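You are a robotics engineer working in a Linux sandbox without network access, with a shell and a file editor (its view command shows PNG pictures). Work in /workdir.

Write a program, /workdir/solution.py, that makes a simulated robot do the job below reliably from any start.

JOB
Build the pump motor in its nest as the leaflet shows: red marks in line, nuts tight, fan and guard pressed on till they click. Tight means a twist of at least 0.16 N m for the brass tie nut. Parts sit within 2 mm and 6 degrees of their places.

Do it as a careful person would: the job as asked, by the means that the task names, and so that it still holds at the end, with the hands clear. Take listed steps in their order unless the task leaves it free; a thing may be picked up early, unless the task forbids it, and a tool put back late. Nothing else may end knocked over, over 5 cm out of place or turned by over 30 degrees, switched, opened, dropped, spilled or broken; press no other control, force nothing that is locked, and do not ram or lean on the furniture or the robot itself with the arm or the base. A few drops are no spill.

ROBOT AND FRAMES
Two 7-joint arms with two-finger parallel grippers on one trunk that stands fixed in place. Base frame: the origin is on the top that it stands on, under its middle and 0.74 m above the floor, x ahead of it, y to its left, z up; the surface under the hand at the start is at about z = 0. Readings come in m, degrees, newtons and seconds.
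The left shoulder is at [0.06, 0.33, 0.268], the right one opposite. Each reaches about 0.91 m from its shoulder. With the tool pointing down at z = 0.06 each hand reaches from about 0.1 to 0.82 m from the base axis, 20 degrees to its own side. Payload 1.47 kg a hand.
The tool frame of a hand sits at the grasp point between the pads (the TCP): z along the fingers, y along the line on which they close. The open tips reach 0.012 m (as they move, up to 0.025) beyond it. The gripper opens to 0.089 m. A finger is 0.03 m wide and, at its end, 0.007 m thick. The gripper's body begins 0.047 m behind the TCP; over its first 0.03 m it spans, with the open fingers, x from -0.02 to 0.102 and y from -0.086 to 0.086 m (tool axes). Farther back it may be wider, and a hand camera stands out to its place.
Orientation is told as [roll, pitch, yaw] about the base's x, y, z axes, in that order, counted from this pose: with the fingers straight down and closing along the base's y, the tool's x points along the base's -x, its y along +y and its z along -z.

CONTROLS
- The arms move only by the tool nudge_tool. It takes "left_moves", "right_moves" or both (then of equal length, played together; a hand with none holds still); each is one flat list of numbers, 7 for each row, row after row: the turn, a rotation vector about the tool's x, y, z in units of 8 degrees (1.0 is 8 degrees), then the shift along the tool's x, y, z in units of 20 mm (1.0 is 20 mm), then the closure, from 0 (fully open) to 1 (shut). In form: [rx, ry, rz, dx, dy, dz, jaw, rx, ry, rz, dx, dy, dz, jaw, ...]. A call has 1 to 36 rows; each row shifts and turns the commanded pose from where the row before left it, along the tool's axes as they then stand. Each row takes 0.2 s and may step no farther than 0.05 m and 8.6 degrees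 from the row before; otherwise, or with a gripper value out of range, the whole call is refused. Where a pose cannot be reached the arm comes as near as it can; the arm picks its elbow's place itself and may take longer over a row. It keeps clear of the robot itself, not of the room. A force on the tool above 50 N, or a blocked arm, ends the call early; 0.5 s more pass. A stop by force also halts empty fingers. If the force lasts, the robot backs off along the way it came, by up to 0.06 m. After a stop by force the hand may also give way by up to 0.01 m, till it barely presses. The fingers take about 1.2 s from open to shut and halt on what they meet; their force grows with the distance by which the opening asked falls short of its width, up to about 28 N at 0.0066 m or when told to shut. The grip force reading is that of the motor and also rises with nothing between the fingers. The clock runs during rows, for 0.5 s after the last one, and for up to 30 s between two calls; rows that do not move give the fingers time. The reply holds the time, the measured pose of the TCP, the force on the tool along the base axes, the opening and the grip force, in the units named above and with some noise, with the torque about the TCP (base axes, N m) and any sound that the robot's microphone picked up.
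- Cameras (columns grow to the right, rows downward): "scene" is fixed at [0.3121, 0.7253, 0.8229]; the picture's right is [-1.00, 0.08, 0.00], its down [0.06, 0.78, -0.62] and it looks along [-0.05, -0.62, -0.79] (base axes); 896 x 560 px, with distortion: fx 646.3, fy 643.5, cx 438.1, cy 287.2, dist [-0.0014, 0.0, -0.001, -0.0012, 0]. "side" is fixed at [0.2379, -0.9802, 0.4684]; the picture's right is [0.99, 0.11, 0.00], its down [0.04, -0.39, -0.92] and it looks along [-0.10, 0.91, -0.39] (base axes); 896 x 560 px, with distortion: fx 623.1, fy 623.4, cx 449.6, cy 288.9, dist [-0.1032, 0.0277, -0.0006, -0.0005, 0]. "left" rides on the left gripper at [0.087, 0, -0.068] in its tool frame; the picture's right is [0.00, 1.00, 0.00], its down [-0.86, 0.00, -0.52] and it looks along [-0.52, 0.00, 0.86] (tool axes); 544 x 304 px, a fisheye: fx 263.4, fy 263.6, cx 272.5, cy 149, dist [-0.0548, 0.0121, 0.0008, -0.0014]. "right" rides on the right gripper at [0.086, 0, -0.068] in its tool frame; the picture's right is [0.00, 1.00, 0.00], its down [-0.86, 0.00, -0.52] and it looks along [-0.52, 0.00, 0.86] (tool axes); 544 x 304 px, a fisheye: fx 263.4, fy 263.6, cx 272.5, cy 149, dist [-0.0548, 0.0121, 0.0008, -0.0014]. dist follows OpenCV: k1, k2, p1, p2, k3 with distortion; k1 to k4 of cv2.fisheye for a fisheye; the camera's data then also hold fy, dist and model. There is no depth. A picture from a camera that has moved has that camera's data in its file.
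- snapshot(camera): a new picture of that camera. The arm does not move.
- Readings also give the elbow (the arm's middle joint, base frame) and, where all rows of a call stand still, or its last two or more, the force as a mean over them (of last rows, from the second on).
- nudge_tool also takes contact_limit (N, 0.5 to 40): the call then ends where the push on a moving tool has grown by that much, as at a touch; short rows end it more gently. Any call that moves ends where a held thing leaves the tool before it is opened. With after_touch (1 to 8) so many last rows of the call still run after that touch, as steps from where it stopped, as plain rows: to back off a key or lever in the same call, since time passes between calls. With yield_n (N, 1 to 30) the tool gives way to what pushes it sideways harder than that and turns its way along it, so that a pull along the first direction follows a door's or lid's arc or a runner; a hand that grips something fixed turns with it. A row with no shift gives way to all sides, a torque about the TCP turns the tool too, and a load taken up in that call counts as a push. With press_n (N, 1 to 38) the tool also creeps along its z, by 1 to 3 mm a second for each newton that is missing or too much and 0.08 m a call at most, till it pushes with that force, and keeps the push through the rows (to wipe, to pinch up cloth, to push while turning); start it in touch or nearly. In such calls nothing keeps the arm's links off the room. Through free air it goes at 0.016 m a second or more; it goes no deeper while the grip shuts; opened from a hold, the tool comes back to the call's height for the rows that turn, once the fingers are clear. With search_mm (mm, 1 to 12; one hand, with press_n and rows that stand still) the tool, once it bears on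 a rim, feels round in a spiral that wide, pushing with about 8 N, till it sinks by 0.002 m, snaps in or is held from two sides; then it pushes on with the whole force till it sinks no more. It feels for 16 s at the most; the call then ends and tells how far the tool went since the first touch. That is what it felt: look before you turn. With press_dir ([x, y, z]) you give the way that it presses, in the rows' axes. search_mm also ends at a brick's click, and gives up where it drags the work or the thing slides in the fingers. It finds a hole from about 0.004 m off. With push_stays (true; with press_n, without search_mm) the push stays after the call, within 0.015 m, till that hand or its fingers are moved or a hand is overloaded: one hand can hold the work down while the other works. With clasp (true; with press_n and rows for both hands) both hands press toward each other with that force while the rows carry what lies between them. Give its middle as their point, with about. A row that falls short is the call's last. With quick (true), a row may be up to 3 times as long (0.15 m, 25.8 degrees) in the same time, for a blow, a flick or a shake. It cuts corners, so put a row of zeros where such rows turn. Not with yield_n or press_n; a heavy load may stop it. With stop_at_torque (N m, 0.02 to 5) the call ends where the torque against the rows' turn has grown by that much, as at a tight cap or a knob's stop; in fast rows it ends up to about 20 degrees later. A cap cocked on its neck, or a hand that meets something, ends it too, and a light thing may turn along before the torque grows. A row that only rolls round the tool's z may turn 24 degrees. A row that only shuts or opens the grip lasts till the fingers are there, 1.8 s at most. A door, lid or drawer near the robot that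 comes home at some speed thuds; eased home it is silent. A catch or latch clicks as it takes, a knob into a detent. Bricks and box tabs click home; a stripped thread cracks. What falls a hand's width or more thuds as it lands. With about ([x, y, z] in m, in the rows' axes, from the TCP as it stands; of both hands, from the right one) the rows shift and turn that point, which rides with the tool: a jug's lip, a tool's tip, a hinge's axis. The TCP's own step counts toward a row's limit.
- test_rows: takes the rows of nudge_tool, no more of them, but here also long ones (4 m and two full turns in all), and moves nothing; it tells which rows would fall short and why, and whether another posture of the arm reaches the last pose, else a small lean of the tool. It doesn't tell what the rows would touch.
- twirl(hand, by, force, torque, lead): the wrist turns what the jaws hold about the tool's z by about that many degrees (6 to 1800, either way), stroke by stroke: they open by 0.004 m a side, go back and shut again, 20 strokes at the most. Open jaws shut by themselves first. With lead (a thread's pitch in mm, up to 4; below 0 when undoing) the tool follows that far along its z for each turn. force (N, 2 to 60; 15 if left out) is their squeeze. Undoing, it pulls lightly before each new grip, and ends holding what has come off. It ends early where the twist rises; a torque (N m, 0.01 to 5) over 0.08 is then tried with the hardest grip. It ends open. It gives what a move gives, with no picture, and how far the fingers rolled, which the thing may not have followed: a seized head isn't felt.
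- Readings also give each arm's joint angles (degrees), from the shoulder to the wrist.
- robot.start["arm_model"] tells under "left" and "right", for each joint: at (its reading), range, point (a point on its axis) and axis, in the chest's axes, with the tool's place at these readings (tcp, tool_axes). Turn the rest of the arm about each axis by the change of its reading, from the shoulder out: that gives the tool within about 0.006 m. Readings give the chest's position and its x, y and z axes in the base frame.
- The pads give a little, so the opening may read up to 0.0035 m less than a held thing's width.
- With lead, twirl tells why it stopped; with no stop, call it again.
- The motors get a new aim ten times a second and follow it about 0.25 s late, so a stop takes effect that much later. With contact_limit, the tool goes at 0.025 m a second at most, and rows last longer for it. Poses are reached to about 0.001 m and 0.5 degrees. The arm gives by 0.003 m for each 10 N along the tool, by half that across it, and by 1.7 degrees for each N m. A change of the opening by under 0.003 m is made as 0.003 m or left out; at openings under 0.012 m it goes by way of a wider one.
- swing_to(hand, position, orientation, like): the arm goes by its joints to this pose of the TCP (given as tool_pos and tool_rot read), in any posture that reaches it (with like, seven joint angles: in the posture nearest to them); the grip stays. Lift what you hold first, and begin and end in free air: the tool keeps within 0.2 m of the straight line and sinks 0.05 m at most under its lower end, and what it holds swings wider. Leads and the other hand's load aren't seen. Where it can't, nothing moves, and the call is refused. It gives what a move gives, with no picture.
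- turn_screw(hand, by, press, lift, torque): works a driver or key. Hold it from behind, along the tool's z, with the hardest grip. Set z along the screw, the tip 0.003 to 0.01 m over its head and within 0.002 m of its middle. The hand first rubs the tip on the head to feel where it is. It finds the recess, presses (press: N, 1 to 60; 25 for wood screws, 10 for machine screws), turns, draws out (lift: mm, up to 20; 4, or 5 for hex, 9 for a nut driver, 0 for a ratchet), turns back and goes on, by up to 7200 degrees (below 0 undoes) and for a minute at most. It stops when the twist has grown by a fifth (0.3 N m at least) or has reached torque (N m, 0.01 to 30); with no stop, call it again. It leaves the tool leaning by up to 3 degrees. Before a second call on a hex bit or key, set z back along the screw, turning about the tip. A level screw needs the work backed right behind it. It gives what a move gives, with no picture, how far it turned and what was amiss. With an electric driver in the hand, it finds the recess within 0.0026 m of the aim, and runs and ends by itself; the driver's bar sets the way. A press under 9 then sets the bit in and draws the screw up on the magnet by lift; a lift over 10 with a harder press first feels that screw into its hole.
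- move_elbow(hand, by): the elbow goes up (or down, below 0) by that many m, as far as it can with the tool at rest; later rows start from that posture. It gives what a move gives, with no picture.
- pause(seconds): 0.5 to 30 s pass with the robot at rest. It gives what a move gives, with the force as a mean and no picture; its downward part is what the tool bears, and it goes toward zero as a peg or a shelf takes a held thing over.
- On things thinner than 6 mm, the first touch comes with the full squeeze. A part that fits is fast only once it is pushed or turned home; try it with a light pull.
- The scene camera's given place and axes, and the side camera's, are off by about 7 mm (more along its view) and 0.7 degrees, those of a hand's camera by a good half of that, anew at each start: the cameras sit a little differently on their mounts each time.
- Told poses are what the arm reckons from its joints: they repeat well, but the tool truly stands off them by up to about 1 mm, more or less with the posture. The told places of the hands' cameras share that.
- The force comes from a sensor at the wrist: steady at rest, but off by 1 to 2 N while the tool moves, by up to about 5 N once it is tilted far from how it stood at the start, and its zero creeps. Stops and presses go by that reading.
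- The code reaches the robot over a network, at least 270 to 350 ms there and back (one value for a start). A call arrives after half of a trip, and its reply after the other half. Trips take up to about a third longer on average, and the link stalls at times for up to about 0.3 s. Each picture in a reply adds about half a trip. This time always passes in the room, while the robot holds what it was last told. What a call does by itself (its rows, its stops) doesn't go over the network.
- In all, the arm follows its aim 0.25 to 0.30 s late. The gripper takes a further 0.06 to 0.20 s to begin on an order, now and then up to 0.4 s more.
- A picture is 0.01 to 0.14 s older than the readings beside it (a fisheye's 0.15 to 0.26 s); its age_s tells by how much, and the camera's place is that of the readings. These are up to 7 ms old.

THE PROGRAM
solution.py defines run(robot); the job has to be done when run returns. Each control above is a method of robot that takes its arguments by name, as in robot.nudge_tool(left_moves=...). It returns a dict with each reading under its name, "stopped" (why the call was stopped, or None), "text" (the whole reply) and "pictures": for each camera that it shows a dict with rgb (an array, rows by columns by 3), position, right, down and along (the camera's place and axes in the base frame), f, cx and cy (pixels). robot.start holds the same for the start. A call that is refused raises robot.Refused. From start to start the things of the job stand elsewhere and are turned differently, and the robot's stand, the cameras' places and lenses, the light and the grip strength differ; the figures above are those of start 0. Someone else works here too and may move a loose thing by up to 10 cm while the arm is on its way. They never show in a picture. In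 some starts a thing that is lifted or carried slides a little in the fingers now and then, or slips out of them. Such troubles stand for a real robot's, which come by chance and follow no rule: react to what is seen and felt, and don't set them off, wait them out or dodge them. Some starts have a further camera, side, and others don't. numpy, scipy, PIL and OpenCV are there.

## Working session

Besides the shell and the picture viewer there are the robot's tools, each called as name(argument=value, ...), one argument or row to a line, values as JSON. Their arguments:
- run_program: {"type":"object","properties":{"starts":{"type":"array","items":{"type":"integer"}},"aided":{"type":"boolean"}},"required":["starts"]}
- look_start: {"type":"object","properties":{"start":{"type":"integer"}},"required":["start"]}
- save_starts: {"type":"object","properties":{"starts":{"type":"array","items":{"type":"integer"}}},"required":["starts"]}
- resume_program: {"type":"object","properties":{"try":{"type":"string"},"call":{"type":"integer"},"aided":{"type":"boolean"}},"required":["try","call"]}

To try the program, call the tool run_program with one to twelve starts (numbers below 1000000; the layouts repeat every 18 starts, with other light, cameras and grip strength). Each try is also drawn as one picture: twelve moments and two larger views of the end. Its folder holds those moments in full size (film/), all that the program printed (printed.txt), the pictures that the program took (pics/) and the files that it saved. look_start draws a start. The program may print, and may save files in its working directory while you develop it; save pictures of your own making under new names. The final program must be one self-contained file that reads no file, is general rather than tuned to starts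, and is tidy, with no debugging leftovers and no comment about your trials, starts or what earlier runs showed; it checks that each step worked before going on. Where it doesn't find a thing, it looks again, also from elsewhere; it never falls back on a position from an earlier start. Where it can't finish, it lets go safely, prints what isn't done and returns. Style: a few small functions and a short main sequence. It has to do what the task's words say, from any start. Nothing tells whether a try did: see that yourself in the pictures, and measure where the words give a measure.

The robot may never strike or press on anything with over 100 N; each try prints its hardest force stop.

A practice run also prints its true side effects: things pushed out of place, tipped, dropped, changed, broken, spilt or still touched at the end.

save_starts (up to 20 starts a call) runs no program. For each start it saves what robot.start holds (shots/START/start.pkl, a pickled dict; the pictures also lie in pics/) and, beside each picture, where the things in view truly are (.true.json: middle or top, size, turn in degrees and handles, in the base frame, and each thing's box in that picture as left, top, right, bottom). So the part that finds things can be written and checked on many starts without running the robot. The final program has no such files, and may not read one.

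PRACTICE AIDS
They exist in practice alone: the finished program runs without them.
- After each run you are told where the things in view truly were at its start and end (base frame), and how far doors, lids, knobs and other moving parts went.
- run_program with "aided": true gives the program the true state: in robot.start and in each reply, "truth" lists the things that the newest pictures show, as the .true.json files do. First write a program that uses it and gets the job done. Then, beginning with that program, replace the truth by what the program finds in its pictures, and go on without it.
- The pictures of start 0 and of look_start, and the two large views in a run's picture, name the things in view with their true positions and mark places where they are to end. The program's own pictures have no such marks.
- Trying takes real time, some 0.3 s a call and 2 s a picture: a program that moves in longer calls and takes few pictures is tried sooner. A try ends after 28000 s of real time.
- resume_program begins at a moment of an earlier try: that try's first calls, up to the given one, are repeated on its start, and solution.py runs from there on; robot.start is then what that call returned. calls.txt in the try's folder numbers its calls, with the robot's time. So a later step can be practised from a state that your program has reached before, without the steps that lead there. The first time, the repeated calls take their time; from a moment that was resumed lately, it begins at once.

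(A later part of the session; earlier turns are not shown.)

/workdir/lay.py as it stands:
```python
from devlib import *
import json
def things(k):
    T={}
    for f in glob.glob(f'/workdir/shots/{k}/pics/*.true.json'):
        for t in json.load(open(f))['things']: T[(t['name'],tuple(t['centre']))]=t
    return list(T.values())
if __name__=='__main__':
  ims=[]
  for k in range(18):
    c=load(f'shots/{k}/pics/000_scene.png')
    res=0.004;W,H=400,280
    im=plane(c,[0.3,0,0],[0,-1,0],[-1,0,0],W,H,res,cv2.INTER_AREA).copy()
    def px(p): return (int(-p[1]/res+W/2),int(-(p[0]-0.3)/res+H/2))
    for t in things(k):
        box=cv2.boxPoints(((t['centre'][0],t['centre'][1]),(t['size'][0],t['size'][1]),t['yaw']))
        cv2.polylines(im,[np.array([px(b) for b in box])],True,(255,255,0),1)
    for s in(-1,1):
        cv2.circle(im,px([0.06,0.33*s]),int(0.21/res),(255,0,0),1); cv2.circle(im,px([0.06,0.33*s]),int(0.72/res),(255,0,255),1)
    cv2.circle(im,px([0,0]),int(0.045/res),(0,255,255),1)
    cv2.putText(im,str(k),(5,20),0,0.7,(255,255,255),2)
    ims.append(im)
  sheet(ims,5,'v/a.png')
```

```bash
cd /workdir && cat src/p1* src/p2* src/p3z*
```

```text
# ---------------------------------------------------------------- pictures

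METAL, BLACK, BRASS, COPPER, RED, BLUE, SHADOW, SHADE, BENCH = range(9)
PALETTE = np.array([(92, 89, 87), (34, 34, 34), (100, 86, 27), (95, 50, 25), (125, 42, 45),
                    (28, 79, 153), (14, 19, 14), (37, 53, 43), (50, 75, 60)], np.float32)
CIRCLE = np.array([direction(degrees) for degrees in range(0, 360, 20)])


def tone(rgb):
    """Redness, blueness and brightness, counted from the bench's in steps that tell parts apart."""
    red, green, blue = np.moveaxis(np.log((rgb + 6) / (PALETTE[BENCH] + 6)), -1, 0)
    tones = np.stack([(red - green) / 0.4, (blue - green) / 0.45, green / 1.2], -1)
    return np.clip(tones, [-1.5, -2, -1], [2.7, 2, 0.2]).astype(np.float32)


def cleared(tones):
    plate = np.clip(2 - norm((tones - [0.97, 0.45, -0.5]) / [0.4, 0.4, 0.3], axis=-1), 0, 1)
    nest = np.clip(2 - norm((tones - [2.1, -0.45, 0]) / [0.6, 0.35, 0.6], axis=-1), 0, 1)
    return (tones * (1 - 0.85 * np.maximum(plate, nest)[..., None])).astype(np.float32)


def told_place(picture):
    axes = np.array([picture["right"], picture["down"], picture["along"]], float).T
    return frame(picture["position"], Rotation.from_matrix(axes).as_matrix())


class View:
    """A picture with its lens and place, and the arm that took it."""

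    def __init__(self, picture, arm=None):
        self.picture, self.arm = picture, arm
        self.rgb = np.asarray(picture["rgb"])
        self.pose = arm.pose @ arm.mount if arm else told_place(picture)
        self.usable = np.zeros(self.rgb.shape[:2], np.float32)
        self.usable[2:-2, 2:-2] = 1
        if arm:
            self.tool = arm.pose
            rows, columns = np.indices(self.usable.shape)
            self.usable[np.hypot(columns - picture["cx"], rows - picture["cy"]) > picture["f"]] = 0
            for corners in finger_boxes(arm.gap):
                outline = self.silhouette(carry(self.tool, corners))
                cv2.fillConvexPoly(self.usable, outline, 0)
                cv2.polylines(self.usable, [outline], True, 0, 5)

    @property
    def eye(self):
        return self.pose[:3, 3]

    def blurred(self, pixels):
        return cv2.GaussianBlur(self.rgb.astype(np.float32), (0, 0), pixels)

    def slopes(self):
        return [cv2.Scharr(self.blurred(0.6), -1, *order) / 32 for order in ((1, 0), (0, 1))]

    def tones(self):
        """The picture's tones, balanced by the bench in it."""
        rgb = self.blurred(0.5)
        greenish = (norm(tone(rgb)[..., :2], axis=-1) < 0.55) & (rgb[..., 1] > 35) & (self.usable > 0)
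        return tone(rgb * (PALETTE[BENCH] * 1.12 / np.median(rgb[greenish], 0) if greenish.sum() > 500 else 1))

    def cleared(self):
        """The tones with the nest and the dark fixture plates taken for bench."""
        return cleared(self.tones)

    def silhouette(self, points):
        return cv2.convexHull(np.round(self.pixels(points)).astype(np.int32))

    def hide(self, cylinders, margin=2 * MM):
        """Leaves out what lies behind some upright cylinders."""
        for x, y, radius, bottom, top in cylinders:
            for ends in itertools.pairwise(np.linspace(bottom, top + margin, 2 + int((top - bottom) / 0.04))):
                points = np.concatenate([(radius + margin) * CIRCLE + (x, y, z) for z in ends])
                if np.any((points - self.eye) @ self.pose[:3, 2] > 0.4 * norm(points - self.eye, axis=1)):
                    cv2.fillConvexPoly(self.usable, self.silhouette(points), 0)

    def bare(self, points):
        """Whether the bench's green shows at these points, and whether they are in the picture at all."""
        pixels = self.pixels(points)
        return norm(sample(self.tones, pixels)[..., :2], axis=-1) < 0.5, sample(self.usable, pixels) > 0.99

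    def pixels(self, points, pose=None):
        pose = self.pose if pose is None else pose
        x, y, z = np.moveaxis((points - pose[:3, 3]) @ pose[:3, :3], -1, 0)
        lens, k = self.picture, self.picture["dist"]
        off = np.hypot(x, y) + 1e-12
        angle = np.arctan2(off, z)
        if lens["model"] == "fisheye":
            t = np.minimum(angle, 1.5)
            scale = t * np.polyval([*k[3::-1], 1], t * t) / off
            x, y = x * scale, y * scale
        else:
            scale = np.tan(np.minimum(angle, 0.85)) / off
            x, y = x * scale, y * scale
            r2 = x * x + y * y
            gain = 1 + r2 * (k[0] + r2 * (k[1] + r2 * k[4]))
            x, y = (x * gain + 2 * k[2] * x * y + k[3] * (r2 + 2 * x * x),
                    y * gain + 2 * k[3] * x * y + k[2] * (r2 + 2 * y * y))
        return np.stack([lens["f"] * x + lens["cx"], lens["fy"] * y + lens["cy"]], -1)


def sample(image, pixels, how=cv2.INTER_LINEAR):
    """The image's values at pixel places of any shape; zero outside it."""
    flat = pixels.reshape(-1, 2).astype(np.float32)
    padded = np.concatenate([flat, np.zeros((-len(flat) % 256, 2), np.float32)]).reshape(-1, 256, 2)
    values = cv2.remap(image, padded, None, how).reshape(-1, *image.shape[2:])
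    return values[:len(flat)].reshape(*pixels.shape[:-1], *image.shape[2:])


def grid(middle, half, step):
    """Points of a level square, indexed by x and then y."""
    steps = np.arange(-round(half / step), round(half / step) + 1) * step
    x, y = np.meshgrid(steps, steps, indexing="ij")
    return np.asarray(middle) + np.stack([x, y, 0 * x], -1)


def redness(rgb):
    """Above zero on the orange nest, below it on the green bench."""
    return (rgb[..., 0] - rgb[..., 1]) / (rgb[..., 0] + rgb[..., 1] + 20)


def spot_nest(views):
    """The nest's rough pose, with x toward the wall, or None."""
    step = 5 * MM
    points = grid([0.3, 0, 8 * MM], 0.55, step)
    layers = []
    for view in views:
        pixels = view.pixels(points)
        layers.append(np.clip(sample(redness(view.blurred(0.5)) * view.usable, pixels) / 0.1, -1, 1))
    best = (0.0, None)
    for yaw in range(-88, 90, 4):
        x, y, _ = np.moveaxis(np.abs(grid([0, 0, 0], 0.11, step) @ turn(UP, yaw)), -1, 0)
        beyond = np.maximum(x - 65 * MM, y - 52 * MM)
        inside, around = (beyond < 0) & (np.hypot(x, y) > 40 * MM), (beyond > 0) & (beyond < 18 * MM)
        kernel = (inside / inside.sum() - around / around.sum()).astype(np.float32) / 2
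        score = sum(np.maximum(cv2.filter2D(layer, -1, kernel), 0) ** 3 for layer in layers)
        peak = np.unravel_index(score.argmax(), score.shape)
        if score[peak] > best[0]:
            best = (score[peak], upright(points[peak] * [1, 1, 0], yaw))
    return best


def fit_leaflet(views, nest):
    """The pose behind the nest at which the foot of the leaflet's face stands out best from the bench, and its score."""
    deep, wide, high = LEAFLET
    aside, up = (each.ravel() for each in np.meshgrid(np.linspace(-0.245, 0.245, 22), (-0.09, -0.03, 0.03, 0.1, 0.2)))
    points = np.column_stack([(up - 1) * deep / 2 + np.minimum(up, 0) * deep, aside, np.maximum(up, 0) * high])
    inside, dice = (up > 0) & (np.abs(aside) < wide / 2), np.random.default_rng(0)
    middle, spreads = np.array([320, 0, 0, 0, 0, 0.0]), np.array([25, 55, 0, 0, 0, 10.0])
    for _ in range(8):
        values = dice.normal(middle, spreads, (400, 6))
        poses, scores = nest @ motions(values), 0
        for view in views:
            bare, seen = view.bare(carry(poses, points))
            shares = [np.sum((seen * (bare - 0.5))[:, zone], 1) / zone.sum() for zone in (inside, ~inside)]
            scores = scores + np.maximum(shares[1] - shares[0], 0) ** 2
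        best = values[np.argsort(-scores)[:30]]
        middle, spreads = best.mean(0), 0.3 * spreads + 0.8 * best.std(0)
    return scores.max(), poses[scores.argmax()]

# ---------------------------------------------------------------- fitting outlines to pictures

# An outline is rows of: x, y, z of a point on a level edge, and x, y of the way across that edge.

def rim(radius, z, middle=(0, 0), span=(0, 360)):
    """A round edge; sizes in mm."""
    count = int(np.ceil((span[1] - span[0]) / 360 * np.clip(3 * radius, 12, 60)))
    out = np.array([direction(span[0] + (span[1] - span[0]) * (i + 0.5) / count)[:2] for i in range(count)])
    return np.column_stack([(middle + radius * out) * MM, np.full(count, z * MM), out])


def edge(start, end, z):
    """A straight edge; sizes in mm."""
    run = np.subtract(end, start)
    count = int(np.ceil(np.hypot(*run) / 2.5))
    points = start + run * (np.arange(count)[:, None] + 0.5) / count
    return np.column_stack([points * MM, np.full(count, z * MM), np.tile([run[1], -run[0]] / np.hypot(*run), (count, 1))])


def mirrored(*outlines, signs=((1, 1), (1, -1))):
    outline = np.concatenate(outlines)
    return np.concatenate([outline * [x, y, 1, x, y] for x, y in signs])


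def placed(outline, pose):
    return np.column_stack([carry(pose, outline[:, :3]), outline[:, 3:] @ pose[:2, :2].T])


ALL_ROUND = ((1, 1), (1, -1), (-1, 1), (-1, -1))


def edge_strength(view, pixels, normals):
    """How sharply the colour changes along the normals."""
    across = sum(sample(slope, pixels) * normals[..., i:i + 1] for i, slope in enumerate(view.slopes))
    return np.sqrt(np.mean(across ** 2, -1)) * (sample(view.usable, pixels) > 0.99)


def project_outline(view, camera, poses, outline):
    """The pixels of an outline's points, and the picture's directions across it, at one pose or many."""
    ahead = outline[:, :3] + 0.2 * MM * np.cross(UP, np.c_[outline[:, 3:], 0 * outline[:, 0]])
    pixels = view.pixels(carry(poses, outline[:, :3]), camera)
    along = view.pixels(carry(poses, ahead), camera) - pixels
    return pixels, along[..., ::-1] * [1, -1] / (norm(along, axis=-1, keepdims=True) + 1e-9)


def nearest_edges(view, pixels, normals, reach):
    """How far along its normal each pixel is from a strong edge, and how much that edge counts."""
    steps = np.arange(-np.ceil(2 * reach) - 1, np.ceil(2 * reach) + 2) / 2
    strength = edge_strength(view, pixels[:, None] + steps[:, None] * normals[:, None], normals[:, None])
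    before, here, after = strength[:, :-2], strength[:, 1:-1], strength[:, 2:]
    peaks = (here >= before) & (here > after) & (before > 0) & (after > 0)
    worth = peaks * here ** 2 / (here ** 2 + 16) * np.exp(-(steps[1:-1] / reach) ** 2)
    best = np.arange(len(pixels)), worth.argmax(1)
    between = (after - before)[best] / (2 * np.maximum((2 * here - before - after)[best], 1e-6))
    return steps[1:-1][best[1]] + np.clip(between, -1, 1) / 2, worth[best]


def fit_outline(views, outline, placing, spreads, reaches):
    """The values that lay an outline best on the edges in the views, and the share of it that lies on one.

    placing(values, view) gives the camera's and the part's pose; spreads tell how far from zero the values may be."""
    spreads = np.array(spreads, float)
    values = np.zeros(len(spreads))
    for reach in reaches:
        normal, pull, support, seen = np.diag(0.25 / spreads ** 2), -0.25 * values / spreads ** 2, 0, 0
        for view in views:
            pixels, normals = project_outline(view, *placing(values, view), outline)
            misses, weights = nearest_edges(view, pixels, normals, reach)
            slopes = []
            for nudge in np.diag(spreads * 0.01):
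                camera, pose = placing(values + nudge, view)
                slopes.append(np.sum((view.pixels(carry(pose, outline[:, :3]), camera) - pixels) * normals, 1))
            slopes = np.array(slopes) / (spreads[:, None] * 0.01)
            support += np.sum(weights * (np.abs(misses) < 0.8))
            seen += np.sum(sample(view.usable, pixels))
            weights /= 1 + (2.5 * misses / reach) ** 2
            normal, pull = normal + slopes * weights @ slopes.T, pull + slopes @ (weights * misses)
        values = values + np.linalg.solve(normal, pull)
    return values, support / max(seen, len(outline) / 2)


def small_motion(values):
    """A pose from a shift (m) and a rotation vector (degrees)."""
    return frame(values[:3], turn(values[3:6], 1))


def scan_outline(views, outline, poses):
    """Of many like poses, the one at which most of an outline lies on edges."""
    scores = np.zeros(len(poses))
    for view, some in itertools.product(views, np.array_split(np.arange(len(poses)), 1 + len(poses) // 200)):
        strength = edge_strength(view, *project_outline(view, view.pose, poses[some], outline))
        scores[some] += np.mean(strength / (strength + 5), 1)
    return poses[scores.argmax()]


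def fit_pose(views, outline, pose, spreads, reaches=(3, 2, 1.5, 1, 1)):
    """The worth and the pose of the best fit near a given pose. Spreads are in mm and degrees."""
    values, worth = fit_outline(views, outline, lambda values, view: (view.pose, pose @ small_motion(values)),
                                np.multiply(spreads, [MM] * 3 + [1] * 3), reaches)
    return worth, pose @ small_motion(values)


PLATE = mirrored(edge((67.35, 0), (67.35, 50), 10), edge((63, 54.55), (0, 54.55), 10), signs=ALL_ROUND)
NEST = np.concatenate([PLATE, mirrored(
    rim(40, 18, span=(27, 90)), rim(33.3, 18, span=(27, 90)), rim(31.5, 10, span=(27, 90)),
    rim(4.5, 11, middle=(58, 45)), signs=ALL_ROUND)])


def calibrate(views, nest):
    """From views of the nest: a hand camera's true place on the hand, the nest's pose, and the fit's worth."""
    mount = views[0].arm.mount
    nearby = nest @ lattice(x=range(-22, 23, 2), y=range(-22, 23, 2), yaw=range(-10, 11, 2))
    found = [scan_outline([view], NEST, nearby) for view in views]
    nest = upright(np.median([pose[:3, 3] for pose in found], 0), np.median([yaw_of(pose) for pose in found]))

    def placing(values, view):
        return view.tool @ mount @ small_motion(values), nest @ upright([*values[6:8], 0], values[8])

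    for outline, reaches in ((PLATE, (14, 10, 8, 6, 4, 3)), (NEST, (3, 2, 1.5, 1, 1, 1))):
        values, worth = fit_outline(views, outline, placing, [5 * MM] * 3 + [0.6] * 3 + [5 * MM] * 2 + [2], reaches)
        mount, nest = mount @ small_motion(values), placing(values, views[0])[1]
    return mount, nest, worth


# ---------------------------------------------------------------- recognising parts

def aspect(kind, pose, eye):
    """How a part looks to a hand camera at a place: points in its own frame, and the tone to be expected at each."""
    centre, size = kind.height / 2 * UP, np.hypot(kind.radius, kind.height / 2) + 5 * MM
    eye, step = carry(inv(pose), eye), np.clip(size / 32, 0.5 * MM, 1.2 * MM)
    distance = norm(eye - centre)
    axes = Rotation.align_vectors(eye - centre, UP)[0].as_matrix()
    rays = centre + grid([0, 0, 0], size, step) @ axes.T - eye
    rays /= norm(rays, axis=-1, keepdims=True)
    depth, colours, sure = np.full(rays.shape[:2], np.inf), np.full(rays.shape[:2], BENCH), np.ones(rays.shape[:2], bool)
    for *sizes, colour in kind.tubes:
        reached, normals = meet_tube(eye, rays, *np.array(sizes) * MM)
        mirrors_bench = (rays - 2 * normals * np.sum(rays * normals, -1, keepdims=True)) @ pose[2, :3] < 0.1
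        nearer = reached < depth
        depth[nearer], colours[nearer] = reached[nearer], colour
        sure[nearer] = ~(mirrors_bench[nearer] & (colour in (METAL, BRASS)))
    missed = np.isinf(depth)
    colours[missed & ndimage.binary_fill_holes(~missed)] = kind.hole
    away, nearest = ndimage.distance_transform_edt(missed, return_indices=True)
    tones = tone(cv2.GaussianBlur(PALETTE[colours], (0, 0), distance / 260 / step))
    chosen = np.random.default_rng(0).permutation(np.flatnonzero(sure & ((away * step < 5 * MM) | (colours != BENCH))))[:400]
    points = eye + rays * depth[tuple(nearest)][..., None]
    return points.reshape(-1, 3)[chosen], tones.reshape(-1, 3)[chosen], (colours >= SHADE).ravel()[chosen]


def meet_tube(eye, rays, x, y, inner, outer, bottom, top):
    """How far rays go till they meet an upright tube (infinite if they miss it), and its normals there."""
    start, flat = eye[:2] - (x, y), rays[..., :2]
    a, b = np.sum(flat ** 2, -1) + 1e-12, flat @ start

    def crossings(radius):
        with np.errstate(invalid="ignore"):
            root = np.sqrt(b ** 2 - a * (start @ start - radius ** 2))
        return (-b - root) / a, (-b + root) / a

    (enter, leave), (bore, wall) = crossings(outer), crossings(inner)
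    near, far = np.sort((np.array([bottom, top])[:, None, None] - eye[2]) / (rays[..., 2] + 1e-12), 0)
    reached = np.maximum(enter, near)
    reached = np.where((reached > bore) & (reached < wall), wall, reached)
    radial = start + flat * reached[..., None]
    normals = np.where((reached == near)[..., None], UP, np.dstack([radial / (norm(radial, axis=-1, keepdims=True) + 1e-12), 0 * a]))
    return np.where(reached <= np.minimum(leave, far), reached, np.inf), normals


def likeness(view, poses, points, tones, ground):
    """How well a view agrees with a part's aspect at each of many poses: 1 if fully, 0 if only by chance."""
    pixels = view.pixels(carry(poses, points))
    seen, plain, clear = (sample(image, pixels) for image in (view.usable, view.tones, view.cleared))

    def discord(roll):
        misses = np.where(np.roll(ground, roll)[:, None], clear, plain) - np.roll(tones, roll, 0)
        return np.sum(seen * (1 - np.exp(-np.einsum("pnc,pnc->pn", misses, misses))), 1) + 1e-6

    return (1 - 2 * discord(0) / (discord(1) + discord(2))) * np.minimum(1, 1.3 * seen.mean(1))


def refine(views, thing, spreads, rounds=4, count=60):
    """The likeness and the place of a part near a given one. Spreads (mm, degrees) are along the base's axes."""
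    aspects = [aspect(thing.kind, thing.pose, view.eye) for view in views]
    dice, middle, spreads = np.random.default_rng(0), np.zeros(6), np.array(spreads, float)
    pivot, idle = frame(thing.centre), thing.pose[:3, 2] * (thing.kind.period == 0)
    for _ in range(rounds):
        values = middle + np.vstack([np.zeros(6), dice.normal(0, spreads, (count, 6))])
        values[:, 3:] -= np.outer(values[:, 3:] @ idle, idle)
        poses = pivot @ motions(values) @ inv(pivot) @ thing.pose
        scores = np.mean([likeness(view, poses, *each) for view, each in zip(views, aspects)], 0)
        best = values[np.argsort(-scores)[:count // 8]]
        middle, spreads = best.mean(0), 0.3 * spreads + 0.8 * best.std(0)
    return scores.max(), Thing(thing.kind, poses[scores.argmax()])


def correlate(shown, points, tones, half):
    """How well tones at level points (in cells) go with a map of tones, at each shift."""
    shown, pattern = shown - tones.mean(0), np.zeros((2 * half + 1, 2 * half + 1, 4), np.float32)
    tones = tones - tones.mean(0)
    np.add.at(pattern, tuple(np.round(points + half).astype(int).T[:2]), np.c_[tones, np.ones(len(tones))])
    spread = cv2.matchTemplate(np.sum(shown ** 2, -1), pattern[..., 3], cv2.TM_CCORR) + np.sum(tones ** 2)
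    return 2 * cv2.matchTemplate(shown, pattern[..., :3], cv2.TM_CCORR) / spread


def candidates(view, kind, rest, middle, reach):
    """The likeliest places, within reach of a spot, of a part that rests in a given way."""
    points, tones, _ = aspect(kind, rest, 2 * view.eye[2] * UP)
    points, step = carry(rest, points), view.eye[2] / 170
    half = int(norm(points[:, :2], axis=1).max() / step) + 2
    spots = grid([*middle[:2], np.median(points[:, 2])], reach + half * step, step)
    pixels, spots = view.pixels(spots), spots[half:-half, half:-half]
    turns, found = range(0, 360 if 15 < tilt_of(rest) < 165 else kind.period, 12) or [0], []
    for image, expected in ((view.tones, tones), (view.cleared, cleared(tones))):
        shown = sample(image * view.usable[..., None], pixels)
        scores = [correlate(shown, points @ turn(UP, -degrees) / step, expected, half) for degrees in turns]
        best, scores = np.argmax(scores, 0), np.max(scores, 0) * (norm((spots - middle)[..., :2], axis=-1) < reach)
        for _ in range(2):
            peak = np.unravel_index(scores.argmax(), scores.shape)
            found.append((scores[peak], Thing(kind, upright(spots[peak] * [1, 1, 0], turns[best[peak]]) @ rest)))
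            scores[norm(spots - spots[peak], axis=-1) < 0.018] = 0
    return [each for each in found if each[0] > 0.3]


def best_views(views, thing, count):
    """The views that show a part best."""
    def worth(view):
        seen = sample(view.usable, view.pixels(thing.balls[:, :3])).mean()
        return (seen > 0.5) * seen ** 2 * (view.eye[2] / norm(view.eye - thing.position)) ** 4 / view.eye[2]

    return [view for view in sorted(views, key=worth, reverse=True)[:count] if worth(view) > 0]


def recognise(views, kind, rests, searches):
    """Places of a kind of part with their likeness, best first. A search is a view, a spot and a reach."""
    found = []
    for rest in rests:
        proposed = [each for view, *where in searches for each in candidates(view, kind, rest, *where)]
        tried = []
        for _, thing in sorted(proposed, key=lambda each: -each[0]):
            showing = best_views(views, thing, 3)
            new = all(np.sum(np.abs(thing.pose - each.pose)[:2] * [0.02, 0, 0.02, 1]) > 0.012 for each in tried)
            if showing and new and len(tried) < min(2 + len(searches), 8):
                tried.append(thing)
                found.append(refine(showing, thing, (2, 2, 0, 0, 0, 6), 3, 40))
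    return sorted(found, key=lambda each: -each[0])
```

```bash
cd /workdir && cat lg.sh ev.sh wrap.py probe.py; sh lg.sh 023_start81 335 375 | cut -c1-260
```

```text
# usage: lg.sh run from to   compact log
sed -n "/^== $2 at/,/^== ${3:-zzz} at/p" runs/$1/log.txt | sed 's/stopped in row/STOP/; s/(\(left\|right\) hand): the force on the tool changed.*//; s/it found no way there; nothing moved//; s/every row is in reach/ok/; s/  *$//' | cut -c1-${W:-170}
# usage: ev.sh run [from [to]]   events only
if [ -n "$2" ]; then sed -n "/^== $2 at/,/^== ${3:-zzz} at/p" runs/$1/log.txt; else cat runs/$1/log.txt; fi | grep -v '^[0-9]' | cut -c1-${W:-200}
"""development wrapper: logs what prog.py does, with the truth beside it when aided"""
import os,sys,time,json,pickle,traceback,numpy as np
import prog
from prog import *
from dev import Spy,number
from ds import NAMES,true_pose
KINDS={k.name:k for k in NAMES.values()}
VERIFY=(81,)
class P(pickle.Pickler):
    def persistent_id(s,o): return o.name if isinstance(o,Kind) else None
class U(pickle.Unpickler):
    def persistent_load(s,i): return KINDS[i]
def short(k): return k.name.replace('-sealed bearing','').split()[-1][:5]
def save(cell,name):
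    spy,rd=cell.robot,cell.reading; cell.robot=cell.reading=None; sh=cell.shown; cell.shown=None
    P(open(f'my/ck_{name}.pkl','wb')).dump((spy.n,cell)); cell.robot,cell.reading,cell.shown=spy,rd,sh; spy.say(f'== {name} at call {spy.n} cpu {time.process_time():.0f}')
def patch(spy,cell,soft=()):
    say=spy.say; known={}
    def err(t):
        if t is None: return ''
        s=f'{short(t.kind)} [{t.position[0]*1e3:.1f} {t.position[1]*1e3:.1f} {t.position[2]*1e3:.1f}] y{yaw_of(t.pose):.0f} t{tilt_of(t.pose):.0f}'
        T=[x for x in spy.seen if NAMES.get(x['name']) is t.kind]
        if not T: return s
        x=min(T,key=lambda x:apart(x['centre'],t.centre)); Q=true_pose(x); d=(t.position-Q[:3,3])*1e3
        return s+f" ERR {d[0]:.1f},{d[1]:.1f},{d[2]:.1f}"+(f" y{wrap(yaw_of(t.pose)-yaw_of(Q),t.kind.period):.1f}" if t.kind.period else '')+(f" truetilt {x['tilt']} c{x['centre']}" if x['tilt']>2 and not(t.kind is ROD and x['tilt']<12) else '')
    def hook(name,before=None,after=None):
        f=getattr(prog,name)
        def g(*a,**k):
            if before: before(*a,**k)
            r=f(*a,**k)
            if after:
                o=after(r,*a,**k)
                if o is not None: return o
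            return r
        setattr(prog,name,g)
    def tag(s): spy.tag=s.replace(' ','')
    hook('calibrate_cameras',lambda c:(say('nest',c.nest[:2,3].round(3),round(yaw_of(c.nest)),'leaflet',c.leaflet[:2,3].round(3),round(yaw_of(c.leaflet))),tag('cal')))
    hook('calibrate',after=lambda r,V,N:say('CAL',len(V),r[1][:2,3].round(4),round(yaw_of(r[1]),1),round(r[2],2)))
    hook('take_stock',lambda c,v:(save(c,'stock'),tag('survey')))
    hook('inspect',lambda c,k,s,w:tag('insp'+short(k)),lambda r,c,k,s,w:say('INSPECT',short(k),s[:2].round(3),f'{r[0]:.2f}',err(r[1])))
    hook('locate',after=lambda r,*a:say('LOCATED',err(r)))
    hook('confirm',lambda c,t,f:say('CONFIRM',f'{f[0]:.2f}',err(f[1])))
    hook('take',lambda c,t:tag('take'+short(t.kind)),lambda r,c,t:say('TAKEN',r.way.arm.name,err(r.way.arm.load)))
    hook('reach_over',after=lambda r,c,w:over(r[1],c,r[0]))
    over=(lambda r,c,t:say('OVER',short(t.kind),r.way.arm.name,'rank',r.rank,'lean',round(lean_of(r.way.goal[2,:3])),'heading',round(yaw_of(r.way.goal)),'crowd',round(c.crowding(moved_balls(r.way.goal,hand_shape(approach_gap(t.kind)))),2)))
    hook('set_aside',lambda c,a:tag('aside'+short(a.held.kind)))
    hook('line_up',lambda c,w:tag('line'+short(STEPS[min(len(c.built),14)].kind)))
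    hook('mark_angle',after=lambda r,c,v:say('MARK',round(r,1),'true',[round(wrap(t['yaw']-yaw_of(c.nest)+90),1) for n in ('weighted eccentric','flanged crankcase') for t in spy.seen if t['name']==n]))
    def after_tight(r,c,s):
        say('TIGHT',r)
        if number() in VERIFY:
            arm=prog.reach_in(c,s,[grasp_of(NUT,tool_pose([0,0,0],0)[:3,:3],[])],approach_gap(NUT))
            say('VERIFY',c.call('twirl',hand=arm.name,by=90,force=15,torque=0.17,lead=1.0)['text'][-300:]); arm.open_to(arm.gap); arm.withdraw()
    hook('tighten',after=after_tight)
    hook('step_back',lambda c,a:tag('seat'+short(STEPS[min(len(c.built),14)].kind)))
    hook('sight_load',after=lambda r,V,l:say('LOAD',((r.position-l.position)*1e3).round(1),err(r)))
    hook('sight_motor',after=lambda r,c,v,h=None:say('MOTOR',f'{r[0]:.2f}',((r[1]-c.motor)[:2,3]*1e3).round(1),round(yaw_of(r[1])-yaw_of(c.motor),1)))
    hook('insert',lambda a,s,h:say('HOME',(h[:3,3]*1e3).round(1)))
    def after_seated(r,c,v,s):
        out=[]
        for t in spy.seen:
            if t['name'] in NAMES and apart(t['centre'],c.motor[:3,3])<0.06:
                q=carry(inv(c.motor),true_pose(t)[:3,3] if t['name']!='piston rod' else t['centre'])*1e3
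                out.append(f"{short(NAMES[t['name']])} {q[0]:.1f},{q[1]:.1f} z{t['foot_top_z'][0]*1e3:.0f} y{wrap(t['yaw']-yaw_of(c.motor)):.0f} t{t['tilt']}")
        say('SEATED',short(s.kind),r,'TRUE','; '.join(out))
        if 'seated' in soft: return True
    hook('seated',after=after_seated)
    hook('persist',lambda c,a,s:save(c,f's{STEPS.index(s)}') if a is prog.fit else None)
    hook('clear_hands',lambda c:save(c,'end'))
    def pr(*a): say('PRINT',*a); print(*a)
    prog.print=pr
def main(robot,soft=(),steps=None):
    name='new'
    if robot.start['clock']>0:
        name=json.load(open('/workdir/resume.json'))[str(number())]
        n,cell=U(open(name,'rb')).load(); spy=cell.robot=Spy(robot,n); cell.reading=robot.start
    else:
        spy=Spy(robot); cell=Cell(spy)
    patch(spy,cell,soft)
    try:
        if name=='new': prog.find_nest(cell); prog.take_stock(cell,prog.calibrate_cameras(cell))
        for step in STEPS[len(cell.built):steps]: prog.assemble(cell,step)
        prog.print('built')
    except (Trouble,Mishap,robot.Refused) as t: prog.print('STOPPED',t,len(cell.built))
    except Exception: spy.say(traceback.format_exc()); raise
    prog.clear_hands(cell)
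"""short aided trials: parts near the robot's feet, and the inner nut"""
import prog,traceback,json,wrap as W
from prog import *
from dev import Spy,number
from ds import NAMES,true_pose
from lay import things
def near(t): return min(min(apart(t.centre,(0.06,s)) for s in(.33,-.33))-0.004,apart(t.centre,(0,0))-0.005)<0.101
def fetch(cell,step):
    tk=prog.take(cell,prog.whereabouts(cell,step.kind))
    return tk.rank==DIRECT
def main(robot,nuts=(15,)):
    k=number()%18; ALL=list(STEPS)
    if robot.start['clock']>0:
        n,cell=W.U(open(json.load(open('/workdir/resume.json'))[str(number())],'rb')).load(); spy=cell.robot=Spy(robot,n); cell.reading=robot.start
    else: spy=Spy(robot); cell=Cell(spy)
    W.patch(spy,cell,('seated',))
    try:
        if robot.start['clock']==0:
            prog.find_nest(cell); survey=prog.calibrate_cameras(cell); spy.tag='survey'
            T=[Thing(NAMES[t['name']],true_pose(t)) for t in things(k) if t['name'] in NAMES and apart(t['centre'],cell.nest[:3,3])<0.75]
            cell.things=[t for t in T if not near(t)]
            survey+=filter(None,(cell.look_at(spot,0.145) for spot in carry(cell.nest,SURVEY)))
            for t in T:
                if near(t):
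                    step=cell.step_of(t.kind); prog.locate(cell,t.kind,survey); W.save(cell,'f'+W.short(t.kind)); prog.persist(cell,fetch,step); prog.free_hands(cell)
        if k in nuts:
            STEPS[:]=[s for s in ALL if s.kind in (SHIELD,STATOR,CRANKCASE,NUT)]+ALL[3:4]
            for step in STEPS[len(cell.built):-1]: prog.assemble(cell,step)
        prog.print('done')
    except (Trouble,Mishap,robot.Refused) as t: prog.print('STOPPED',t,len(cell.built))
    except Exception: spy.say(traceback.format_exc()); raise
    prog.clear_hands(cell)
```

```bash
cd /workdir && awk '$1+0>=325 && $1+0<=420 {p=1} $1+0>420 {p=0} p' runs/023_start81/log.txt | cut -c1-210 | head -130
```

```text
325 639.8 nudge r  p[396.7 -77.7 69.3] r[0.2 0.2 -149.9] F[-0.17 -0.21 0.11] g0.0  
326 641.5 nudge r  p[396.7 -77.6 69.2] r[0.2 0.2 -149.9] F[-0.14 -0.19 0.08] g26.8  
PRINT Trying again: the brass tie nut slipped out of the fingers.
327 644.0 nudge r  p[396.7 -77.2 163.5] r[0.1 0.3 -149.9] F[-0.1 0.0 0.2] g26.8  
328 645.9 swing r  p[346.0 -107.2 152.2] r[-0.1 20.0 -150.0] F[0.2 0.1 0.2] g26.8 q[38 -27 0 163 -6 24 14] 
329 647.1 nudge r  p[346.3 -107.1 152.2] r[-0.1 20.0 -150.0] F[0.18 0.04 0.15] g26.8  
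330 snap right inspnut
INSPECT nut [ 0.397 -0.077] 1.65 nut [382.8 -49.6 -0.1] y-0 t0 ERR -0.2,-0.6,-0.1 truetilt 180 c[0.383, -0.049, 0.007]
LOCATED nut [382.8 -49.6 -0.1] y-0 t0 ERR -0.2,-0.6,-0.1 truetilt 180 c[0.383, -0.049, 0.007]
331 649.4 nudge r  p[346.2 -107.1 152.2] r[-0.1 20.0 -150.0] F[0.17 0.03 0.15] g36.9  
332 test every row is in reach
333 651.7 swing r  p[382.9 -49.5 162.4] r[0.3 0.0 -134.9] F[-0.1 -0.2 0.5] g36.9 q[43 -3 -2 132 0 51 -4] 
334 test every row is in reach
OVER nut right rank 0 lean 0 heading 45 crowd 0.0
335 653.2 nudge r  p[382.8 -49.7 162.3] r[0.3 0.1 -134.9] F[-0.05 -0.16 0.42] g36.9  
336 snap right takenut
CONFIRM 1.71 nut [383.5 -48.2 -0.1] y-0 t0 ERR 0.5,0.8,-0.1 truetilt 180 c[0.383, -0.049, 0.007]
337 658.7 nudge r contact=10 p[383.0 -49.5 69.2] r[-0.2 -0.1 -134.9] F[0.0 -0.2 0.4] g36.9  
338 659.9 nudge r  p[382.9 -49.5 69.2] r[-0.2 -0.1 -134.9] F[0.01 -0.14 0.45] g36.9  
339 snap right takenut
CONFIRM 1.38 nut [384.1 -48.0 -0.2] y0 t0 ERR 1.1,1.0,-0.2 truetilt 180 c[0.383, -0.049, 0.007]
340 663.1 nudge r contact=5 p[383.4 -48.0 39.4] r[-0.2 -0.1 -135.4] F[0.1 -0.2 0.3] g36.9  
341 665.1 nudge r contact=5 p[384.9 -47.5 28.7] r[-0.2 -0.2 -134.9] F[-0.1 0.1 0.1] g36.9  
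342 667.0 nudge r  p[384.7 -47.6 28.6] r[-0.2 -0.2 -134.9] F[-0.15 0.03 0.39] g20.8  
343 668.6 nudge r  p[384.8 -48.5 69.2] r[-0.2 -0.1 -134.9] F[0.1 0.1 0.2] g20.8  
344 671.0 nudge r  p[383.8 -48.0 162.2] r[-0.2 -0.2 -134.9] F[0.0 -0.2 0.0] g20.8  
TAKEN right nut [383.5 -48.2 133.3] y0 t0 ERR 1.5,1.8,-0.7 truetilt 180 c[0.382, -0.05, 0.141]
345 test every row is in reach
346 674.0 swing r  p[189.4 1.1 159.7] r[0.0 0.0 -119.3] F[0.1 -0.3 0.2] g20.8 q[67 -17 2 146 1 51 7] 
347 test every row is in reach
348 675.6 nudge r  p[189.4 1.1 159.7] r[0.0 0.0 -119.3] F[0.06 -0.31 0.11] g20.8  
349 snap right linenut
350 679.7 nudge r contact=10 p[210.6 39.6 159.9] r[-0.5 -0.2 -118.7] F[-0.1 -0.3 0.1] g20.8  
351 681.2 nudge r contact=10 p[211.0 40.7 146.5] r[0.0 -0.2 -119.3] F[0.0 -0.2 0.1] g20.8  
352 682.4 nudge r  p[210.9 40.7 146.7] r[0.0 -0.2 -119.3] F[-0.08 -0.21 0.15] g20.8  
353 snap right linenut
LOAD [ 0.6  0.3 -0. ] nut [211.3 40.7 117.8] y16 t0 ERR 1.3,2.7,-0.2 truetilt 180 c[0.21, 0.038, 0.125]
MOTOR 0.46 [-0.2  0.6] -0.1
MOTOR 0.47 [-0.   0.1] -0.3
HOME [210.2  40.3 106.9]
354 685.6 nudge r contact=4 p[209.7 40.5 121.9] r[0.0 -0.2 -119.3] F[0.04 0.03 -0.13] g20.8  
355 687.3 nudge r contact=4 p[210.9 39.8 119.5] r[-0.5 -0.3 -119.3] F[-0.02 -0.11 0.07] g20.8  
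356 689.7 nudge r contact=4 p[210.3 40.2 115.4] r[-0.5 -0.3 -119.2] F[-0.2 -0.3 1.0] g20.8  stopped in row 8 (right hand): the force on the tool changed by as much as was asked; the commanded pose now lies on t
357 691.3 nudge r  p[210.4 40.2 115.3] r[-0.5 -0.3 -119.3] F[-0.11 -0.17 0.59] g28.9  
358 693.8 nudge r  p[210.5 40.2 115.1] r[-0.4 -0.1 -59.2] F[-0.1 0.0 0.6] g28.9  
359 695.8 nudge r  p[210.2 40.4 116.4] r[-0.3 0.0 -59.3] F[-0.05 0.03 1.77] g0.0  
360 697.1 nudge r stop_at=0.175 p[209.6 39.9 116.1] r[-0.2 0.0 -75.7] F[0.0 0.2 3.2] g0.0  stopped in row 3 (right hand): the held thing left the tool; the commanded pose is now the measured one
361 698.8 nudge r  p[209.6 39.7 116.1] r[-0.2 0.0 -75.7] F[-0.05 -0.13 1.16] g30.7  
362 700.4 nudge r  p[209.9 40.9 147.0] r[-0.2 0.1 -75.7] F[0.0 -0.1 0.3] g30.7  
363 701.7 nudge r  p[210.5 39.1 159.1] r[-0.2 0.0 -75.7] F[0.0 -0.1 0.5] g30.7  
364 703.2 nudge r  p[189.7 0.8 160.4] r[-0.1 0.1 -75.6] F[0.2 -0.1 0.4] g30.7  
365 704.4 nudge r  p[190.0 1.1 160.3] r[-0.2 0.0 -75.7] F[0.18 -0.06 0.39] g30.7  
366 snap right seatnut
MOTOR 0.49 [-0.8  0.2] -0.0
SEATED nut True TRUE shiel 0.8,-0.6 z10 y-1 t0; stato 0.8,-0.6 z18 y119 t0; crank 0.8,-0.6 z51 y-1 t0; nut 0.3,-43.6 z78 y88 t180; nut 0.3,43.4 z79 y76 t0
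367 test every row is in reach
368 707.4 swing r  p[276.3 2.7 160.4] r[0.0 -0.1 -119.3] F[-0.1 -0.2 0.5] g30.7 q[54 -9 3 138 1 50 -4] 
369 test every row is in reach
370 708.9 nudge r  p[276.2 2.4 160.1] r[0.0 -0.1 -119.4] F[-0.13 -0.33 0.42] g30.7  
371 snap right linerotor
372 712.3 nudge r contact=10 p[298.0 41.5 160.2] r[0.0 -0.2 -119.4] F[-0.1 -0.3 0.5] g30.7  
373 713.9 nudge r contact=10 p[298.9 40.7 146.6] r[-0.2 0.3 -119.4] F[0.0 -0.2 0.6] g30.7  
374 715.0 nudge r  p[298.8 40.8 146.7] r[-0.1 0.4 -119.4] F[0.01 -0.21 0.64] g30.7  
375 snap right linerotor
MOTOR 0.55 [-0.7 -0.8] 0.4
MOTOR 0.49 [-0.2 -1. ] 0.1
376 717.2 nudge r  p[298.8 40.8 146.7] r[-0.1 0.3 -119.4] F[0.01 -0.2 0.68] g36.9  
377 719.4 nudge r contact=10 p[298.4 41.1 119.0] r[-0.1 -0.2 -118.9] F[0.0 0.0 0.3] g36.9  
378 722.0 nudge r contact=4 p[298.0 40.4 107.3] r[0.4 -0.1 -119.4] F[-0.08 -0.19 0.61] g36.9  
379 723.6 nudge r  p[298.0 40.3 107.4] r[0.3 0.4 -119.4] F[-0.14 -0.29 0.61] g28.9  
380 726.2 nudge r  p[297.7 40.2 107.8] r[0.0 -0.4 -59.3] F[0.0 -0.3 0.5] g28.9  
381 728.0 nudge r  p[298.0 40.1 107.7] r[0.0 -0.4 -59.5] F[0.61 -0.16 0.54] g20.3  
382 732.0 nudge r stop_at=0.175 p[297.8 40.3 107.4] r[0.4 0.1 -179.2] F[0.0 0.3 0.5] g20.3  
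383 733.4 nudge r  p[297.8 40.2 107.3] r[0.4 0.1 -179.2] F[0.16 -0.15 0.55] g28.3  
384 737.3 nudge r  p[297.5 40.2 107.2] r[0.5 -0.4 -59.1] F[0.0 -0.2 0.6] g28.3  
385 739.3 nudge r  p[297.5 40.3 107.7] r[0.5 -0.4 -59.3] F[0.08 -0.12 0.51] g20.3  
386 743.5 nudge r stop_at=0.175 p[298.7 40.3 107.2] r[0.5 0.0 -179.8] F[0.8 -1.4 3.1] g20.3  
387 745.4 nudge r  p[298.3 40.4 106.1] r[0.5 0.0 -179.4] F[0.2 -0.27 0.93] g28.3  
388 749.4 nudge r  p[297.8 40.3 106.0] r[0.5 -0.5 -59.3] F[0.1 -0.1 0.5] g28.3 q[42 5 15 133 -3 42 -61] 
389 751.3 nudge r  p[298.1 40.3 105.9] r[0.5 -0.5 -59.4] F[-0.07 -0.12 0.68] g20.3 q[42 5 15 133 -3 42 -61] 
390 755.5 nudge r stop_at=0.175 p[298.5 40.3 105.7] r[0.4 -0.2 -179.4] F[0.1 -0.4 0.6] g20.3  
391 757.0 nudge r  p[298.5 40.3 105.6] r[0.4 -0.2 -179.3] F[0.05 -0.08 0.47] g28.3  
392 761.1 nudge r  p[297.8 40.5 105.7] r[0.5 -0.2 -59.5] F[-0.2 -0.2 0.7] g28.3 q[39 5 18 133 -3 42 -61] 
393 763.1 nudge r  p[297.7 40.5 105.6] r[0.5 -0.2 -59.6] F[-0.1 -0.14 0.48] g20.3 q[39 5 18 133 -3 42 -61] 
394 767.0 nudge r stop_at=0.175 p[298.4 39.6 105.7] r[0.6 0.3 -179.7] F[2.3 -0.2 0.4] g20.3 q[44 5 13 133 -2 42 59] 
395 768.5 nudge r  p[298.1 40.4 106.4] r[0.6 0.3 -179.7] F[0.57 -0.17 0.19] g28.3 q[44 5 13 133 -2 43 59] 
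396 772.7 nudge r  p[297.9 40.4 105.9] r[0.4 -0.2 -59.2] F[-0.3 -0.1 0.4] g28.3 q[37 5 20 133 -3 42 -61] 
397 774.4 nudge r  p[297.8 40.4 105.9] r[0.4 -0.2 -59.4] F[-0.26 -0.24 0.58] g20.3 q[37 5 20 133 -3 42 -61] 
398 779.9 nudge r stop_at=0.175 p[298.2 39.9 105.7] r[0.8 0.2 -179.2] F[1.4 -2.3 1.1] g20.3 q[42 5 15 133 -3 43 59] 
399 781.8 nudge r  p[297.5 40.4 105.9] r[0.7 0.2 -179.3] F[0.16 -0.24 0.58] g28.3 q[42 5 15 133 -3 43 59] 
400 785.9 nudge r  p[297.4 40.1 105.9] r[0.1 -0.2 -59.3] F[0.0 0.2 0.4] g28.3 q[35 5 22 133 -3 42 -61] 
401 787.7 nudge r  p[297.7 40.2 106.0] r[0.2 -0.2 -59.5] F[0.15 0.04 0.59] g20.3 q[35 5 22 133 -3 42 -61] 
402 789.5 nudge r stop_at=0.175 p[298.0 40.3 106.0] r[0.1 -0.2 -79.0] F[0.5 1.1 0.7] g20.3 q[36 5 22 133 -3 42 -41] stopped in row 3 (right hand): the torque grew by the amount asked; the commanded pose is now 
403 790.9 nudge r  p[297.9 40.1 105.9] r[0.1 -0.2 -78.9] F[0.13 0.33 0.56] g30.4 q[36 5 22 133 -3 42 -41] 
404 792.5 nudge r  p[299.2 39.8 146.4] r[0.2 -0.2 -78.9] F[0.1 0.2 0.4] g30.4 q[35 1 22 130 -1 49 -43] 
405 793.8 nudge r  p[297.3 42.3 160.0] r[0.2 -0.2 -78.9] F[0.2 0.2 0.4] g30.4 q[36 0 22 129 0 51 -44] 
406 795.5 nudge r  p[276.2 2.3 160.7] r[0.2 -0.1 -78.9] F[0.3 0.2 0.8] g30.4 q[36 -10 21 138 4 51 -47] 
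TIGHT True
407 test every row is in reach
408 798.0 swing r  p[275.9 1.2 159.8] r[0.0 0.0 -119.4] F[0.0 0.1 0.6] g30.4 q[56 -9 1 139 0 50 -4] 
409 test every row is in reach
410 799.5 nudge r  p[275.8 1.2 159.7] r[0.0 0.0 -119.3] F[-0.01 -0.07 0.53] g30.4  
411 snap right linerotor
412 803.1 nudge r contact=10 p[297.7 40.9 161.1] r[0.0 0.0 -118.8] F[0.0 0.2 0.7] g30.4  
413 804.9 nudge r contact=10 p[298.0 40.3 147.1] r[0.0 -0.1 -119.4] F[0.1 -0.1 0.6] g30.4  
414 806.1 nudge r  p[298.1 40.4 147.3] r[0.0 0.0 -119.4] F[0.17 -0.05 0.62] g30.4  
415 snap right linerotor
MOTOR 0.34 [ 0.6 -0.6] -0.3
MOTOR 0.36 [ 1.4 -0.8] 0.3
416 808.4 nudge r  p[298.1 40.4 147.3] r[0.0 0.0 -119.4] F[0.14 -0.06 0.59] g36.4  
417 810.7 nudge r contact=10 p[298.8 39.8 118.8] r[0.0 -0.1 -118.9] F[-0.1 -0.3 0.7] g36.4  
418 813.3 nudge r contact=4 p[299.1 39.8 107.6] r[0.0 0.0 -119.4] F[0.11 -0.09 0.45] g36.4  
419 827.1 twirl r by=90 force=15 torque=0.17 lead=1.0 p[298.3 39.9 107.8] r[0.0 -0.1 -147.8] F[0.08 0.21 0.38] g32.0  fingers rolled: 10.0 | strokes: 2 | stopped: the twist at the wrist rose to the torque asked
VERIFY 0.1
right_joint angles: [55.4, 4.7, 1.8, 132.9, -0.2, 42.5, 25.2]
right_elbow: [0.102, -0.266, 0.5561]
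chest position: [0.0001, 0.0001, 0.2681]
chest axes: [[1.0, 0.0, 0.0], [0.0, 1.0, 0.0], [0.0, 0.0, 1.0]]
fingers rolled: 10.0
strokes: 2
stopped: the twist at the wrist rose to the torque asked for
420 828.3 nudge r  p[298.3 39.9 107.8] r[0.0 -0.1 -147.8] F[0.21 -0.03 0.39] g32.0  
```

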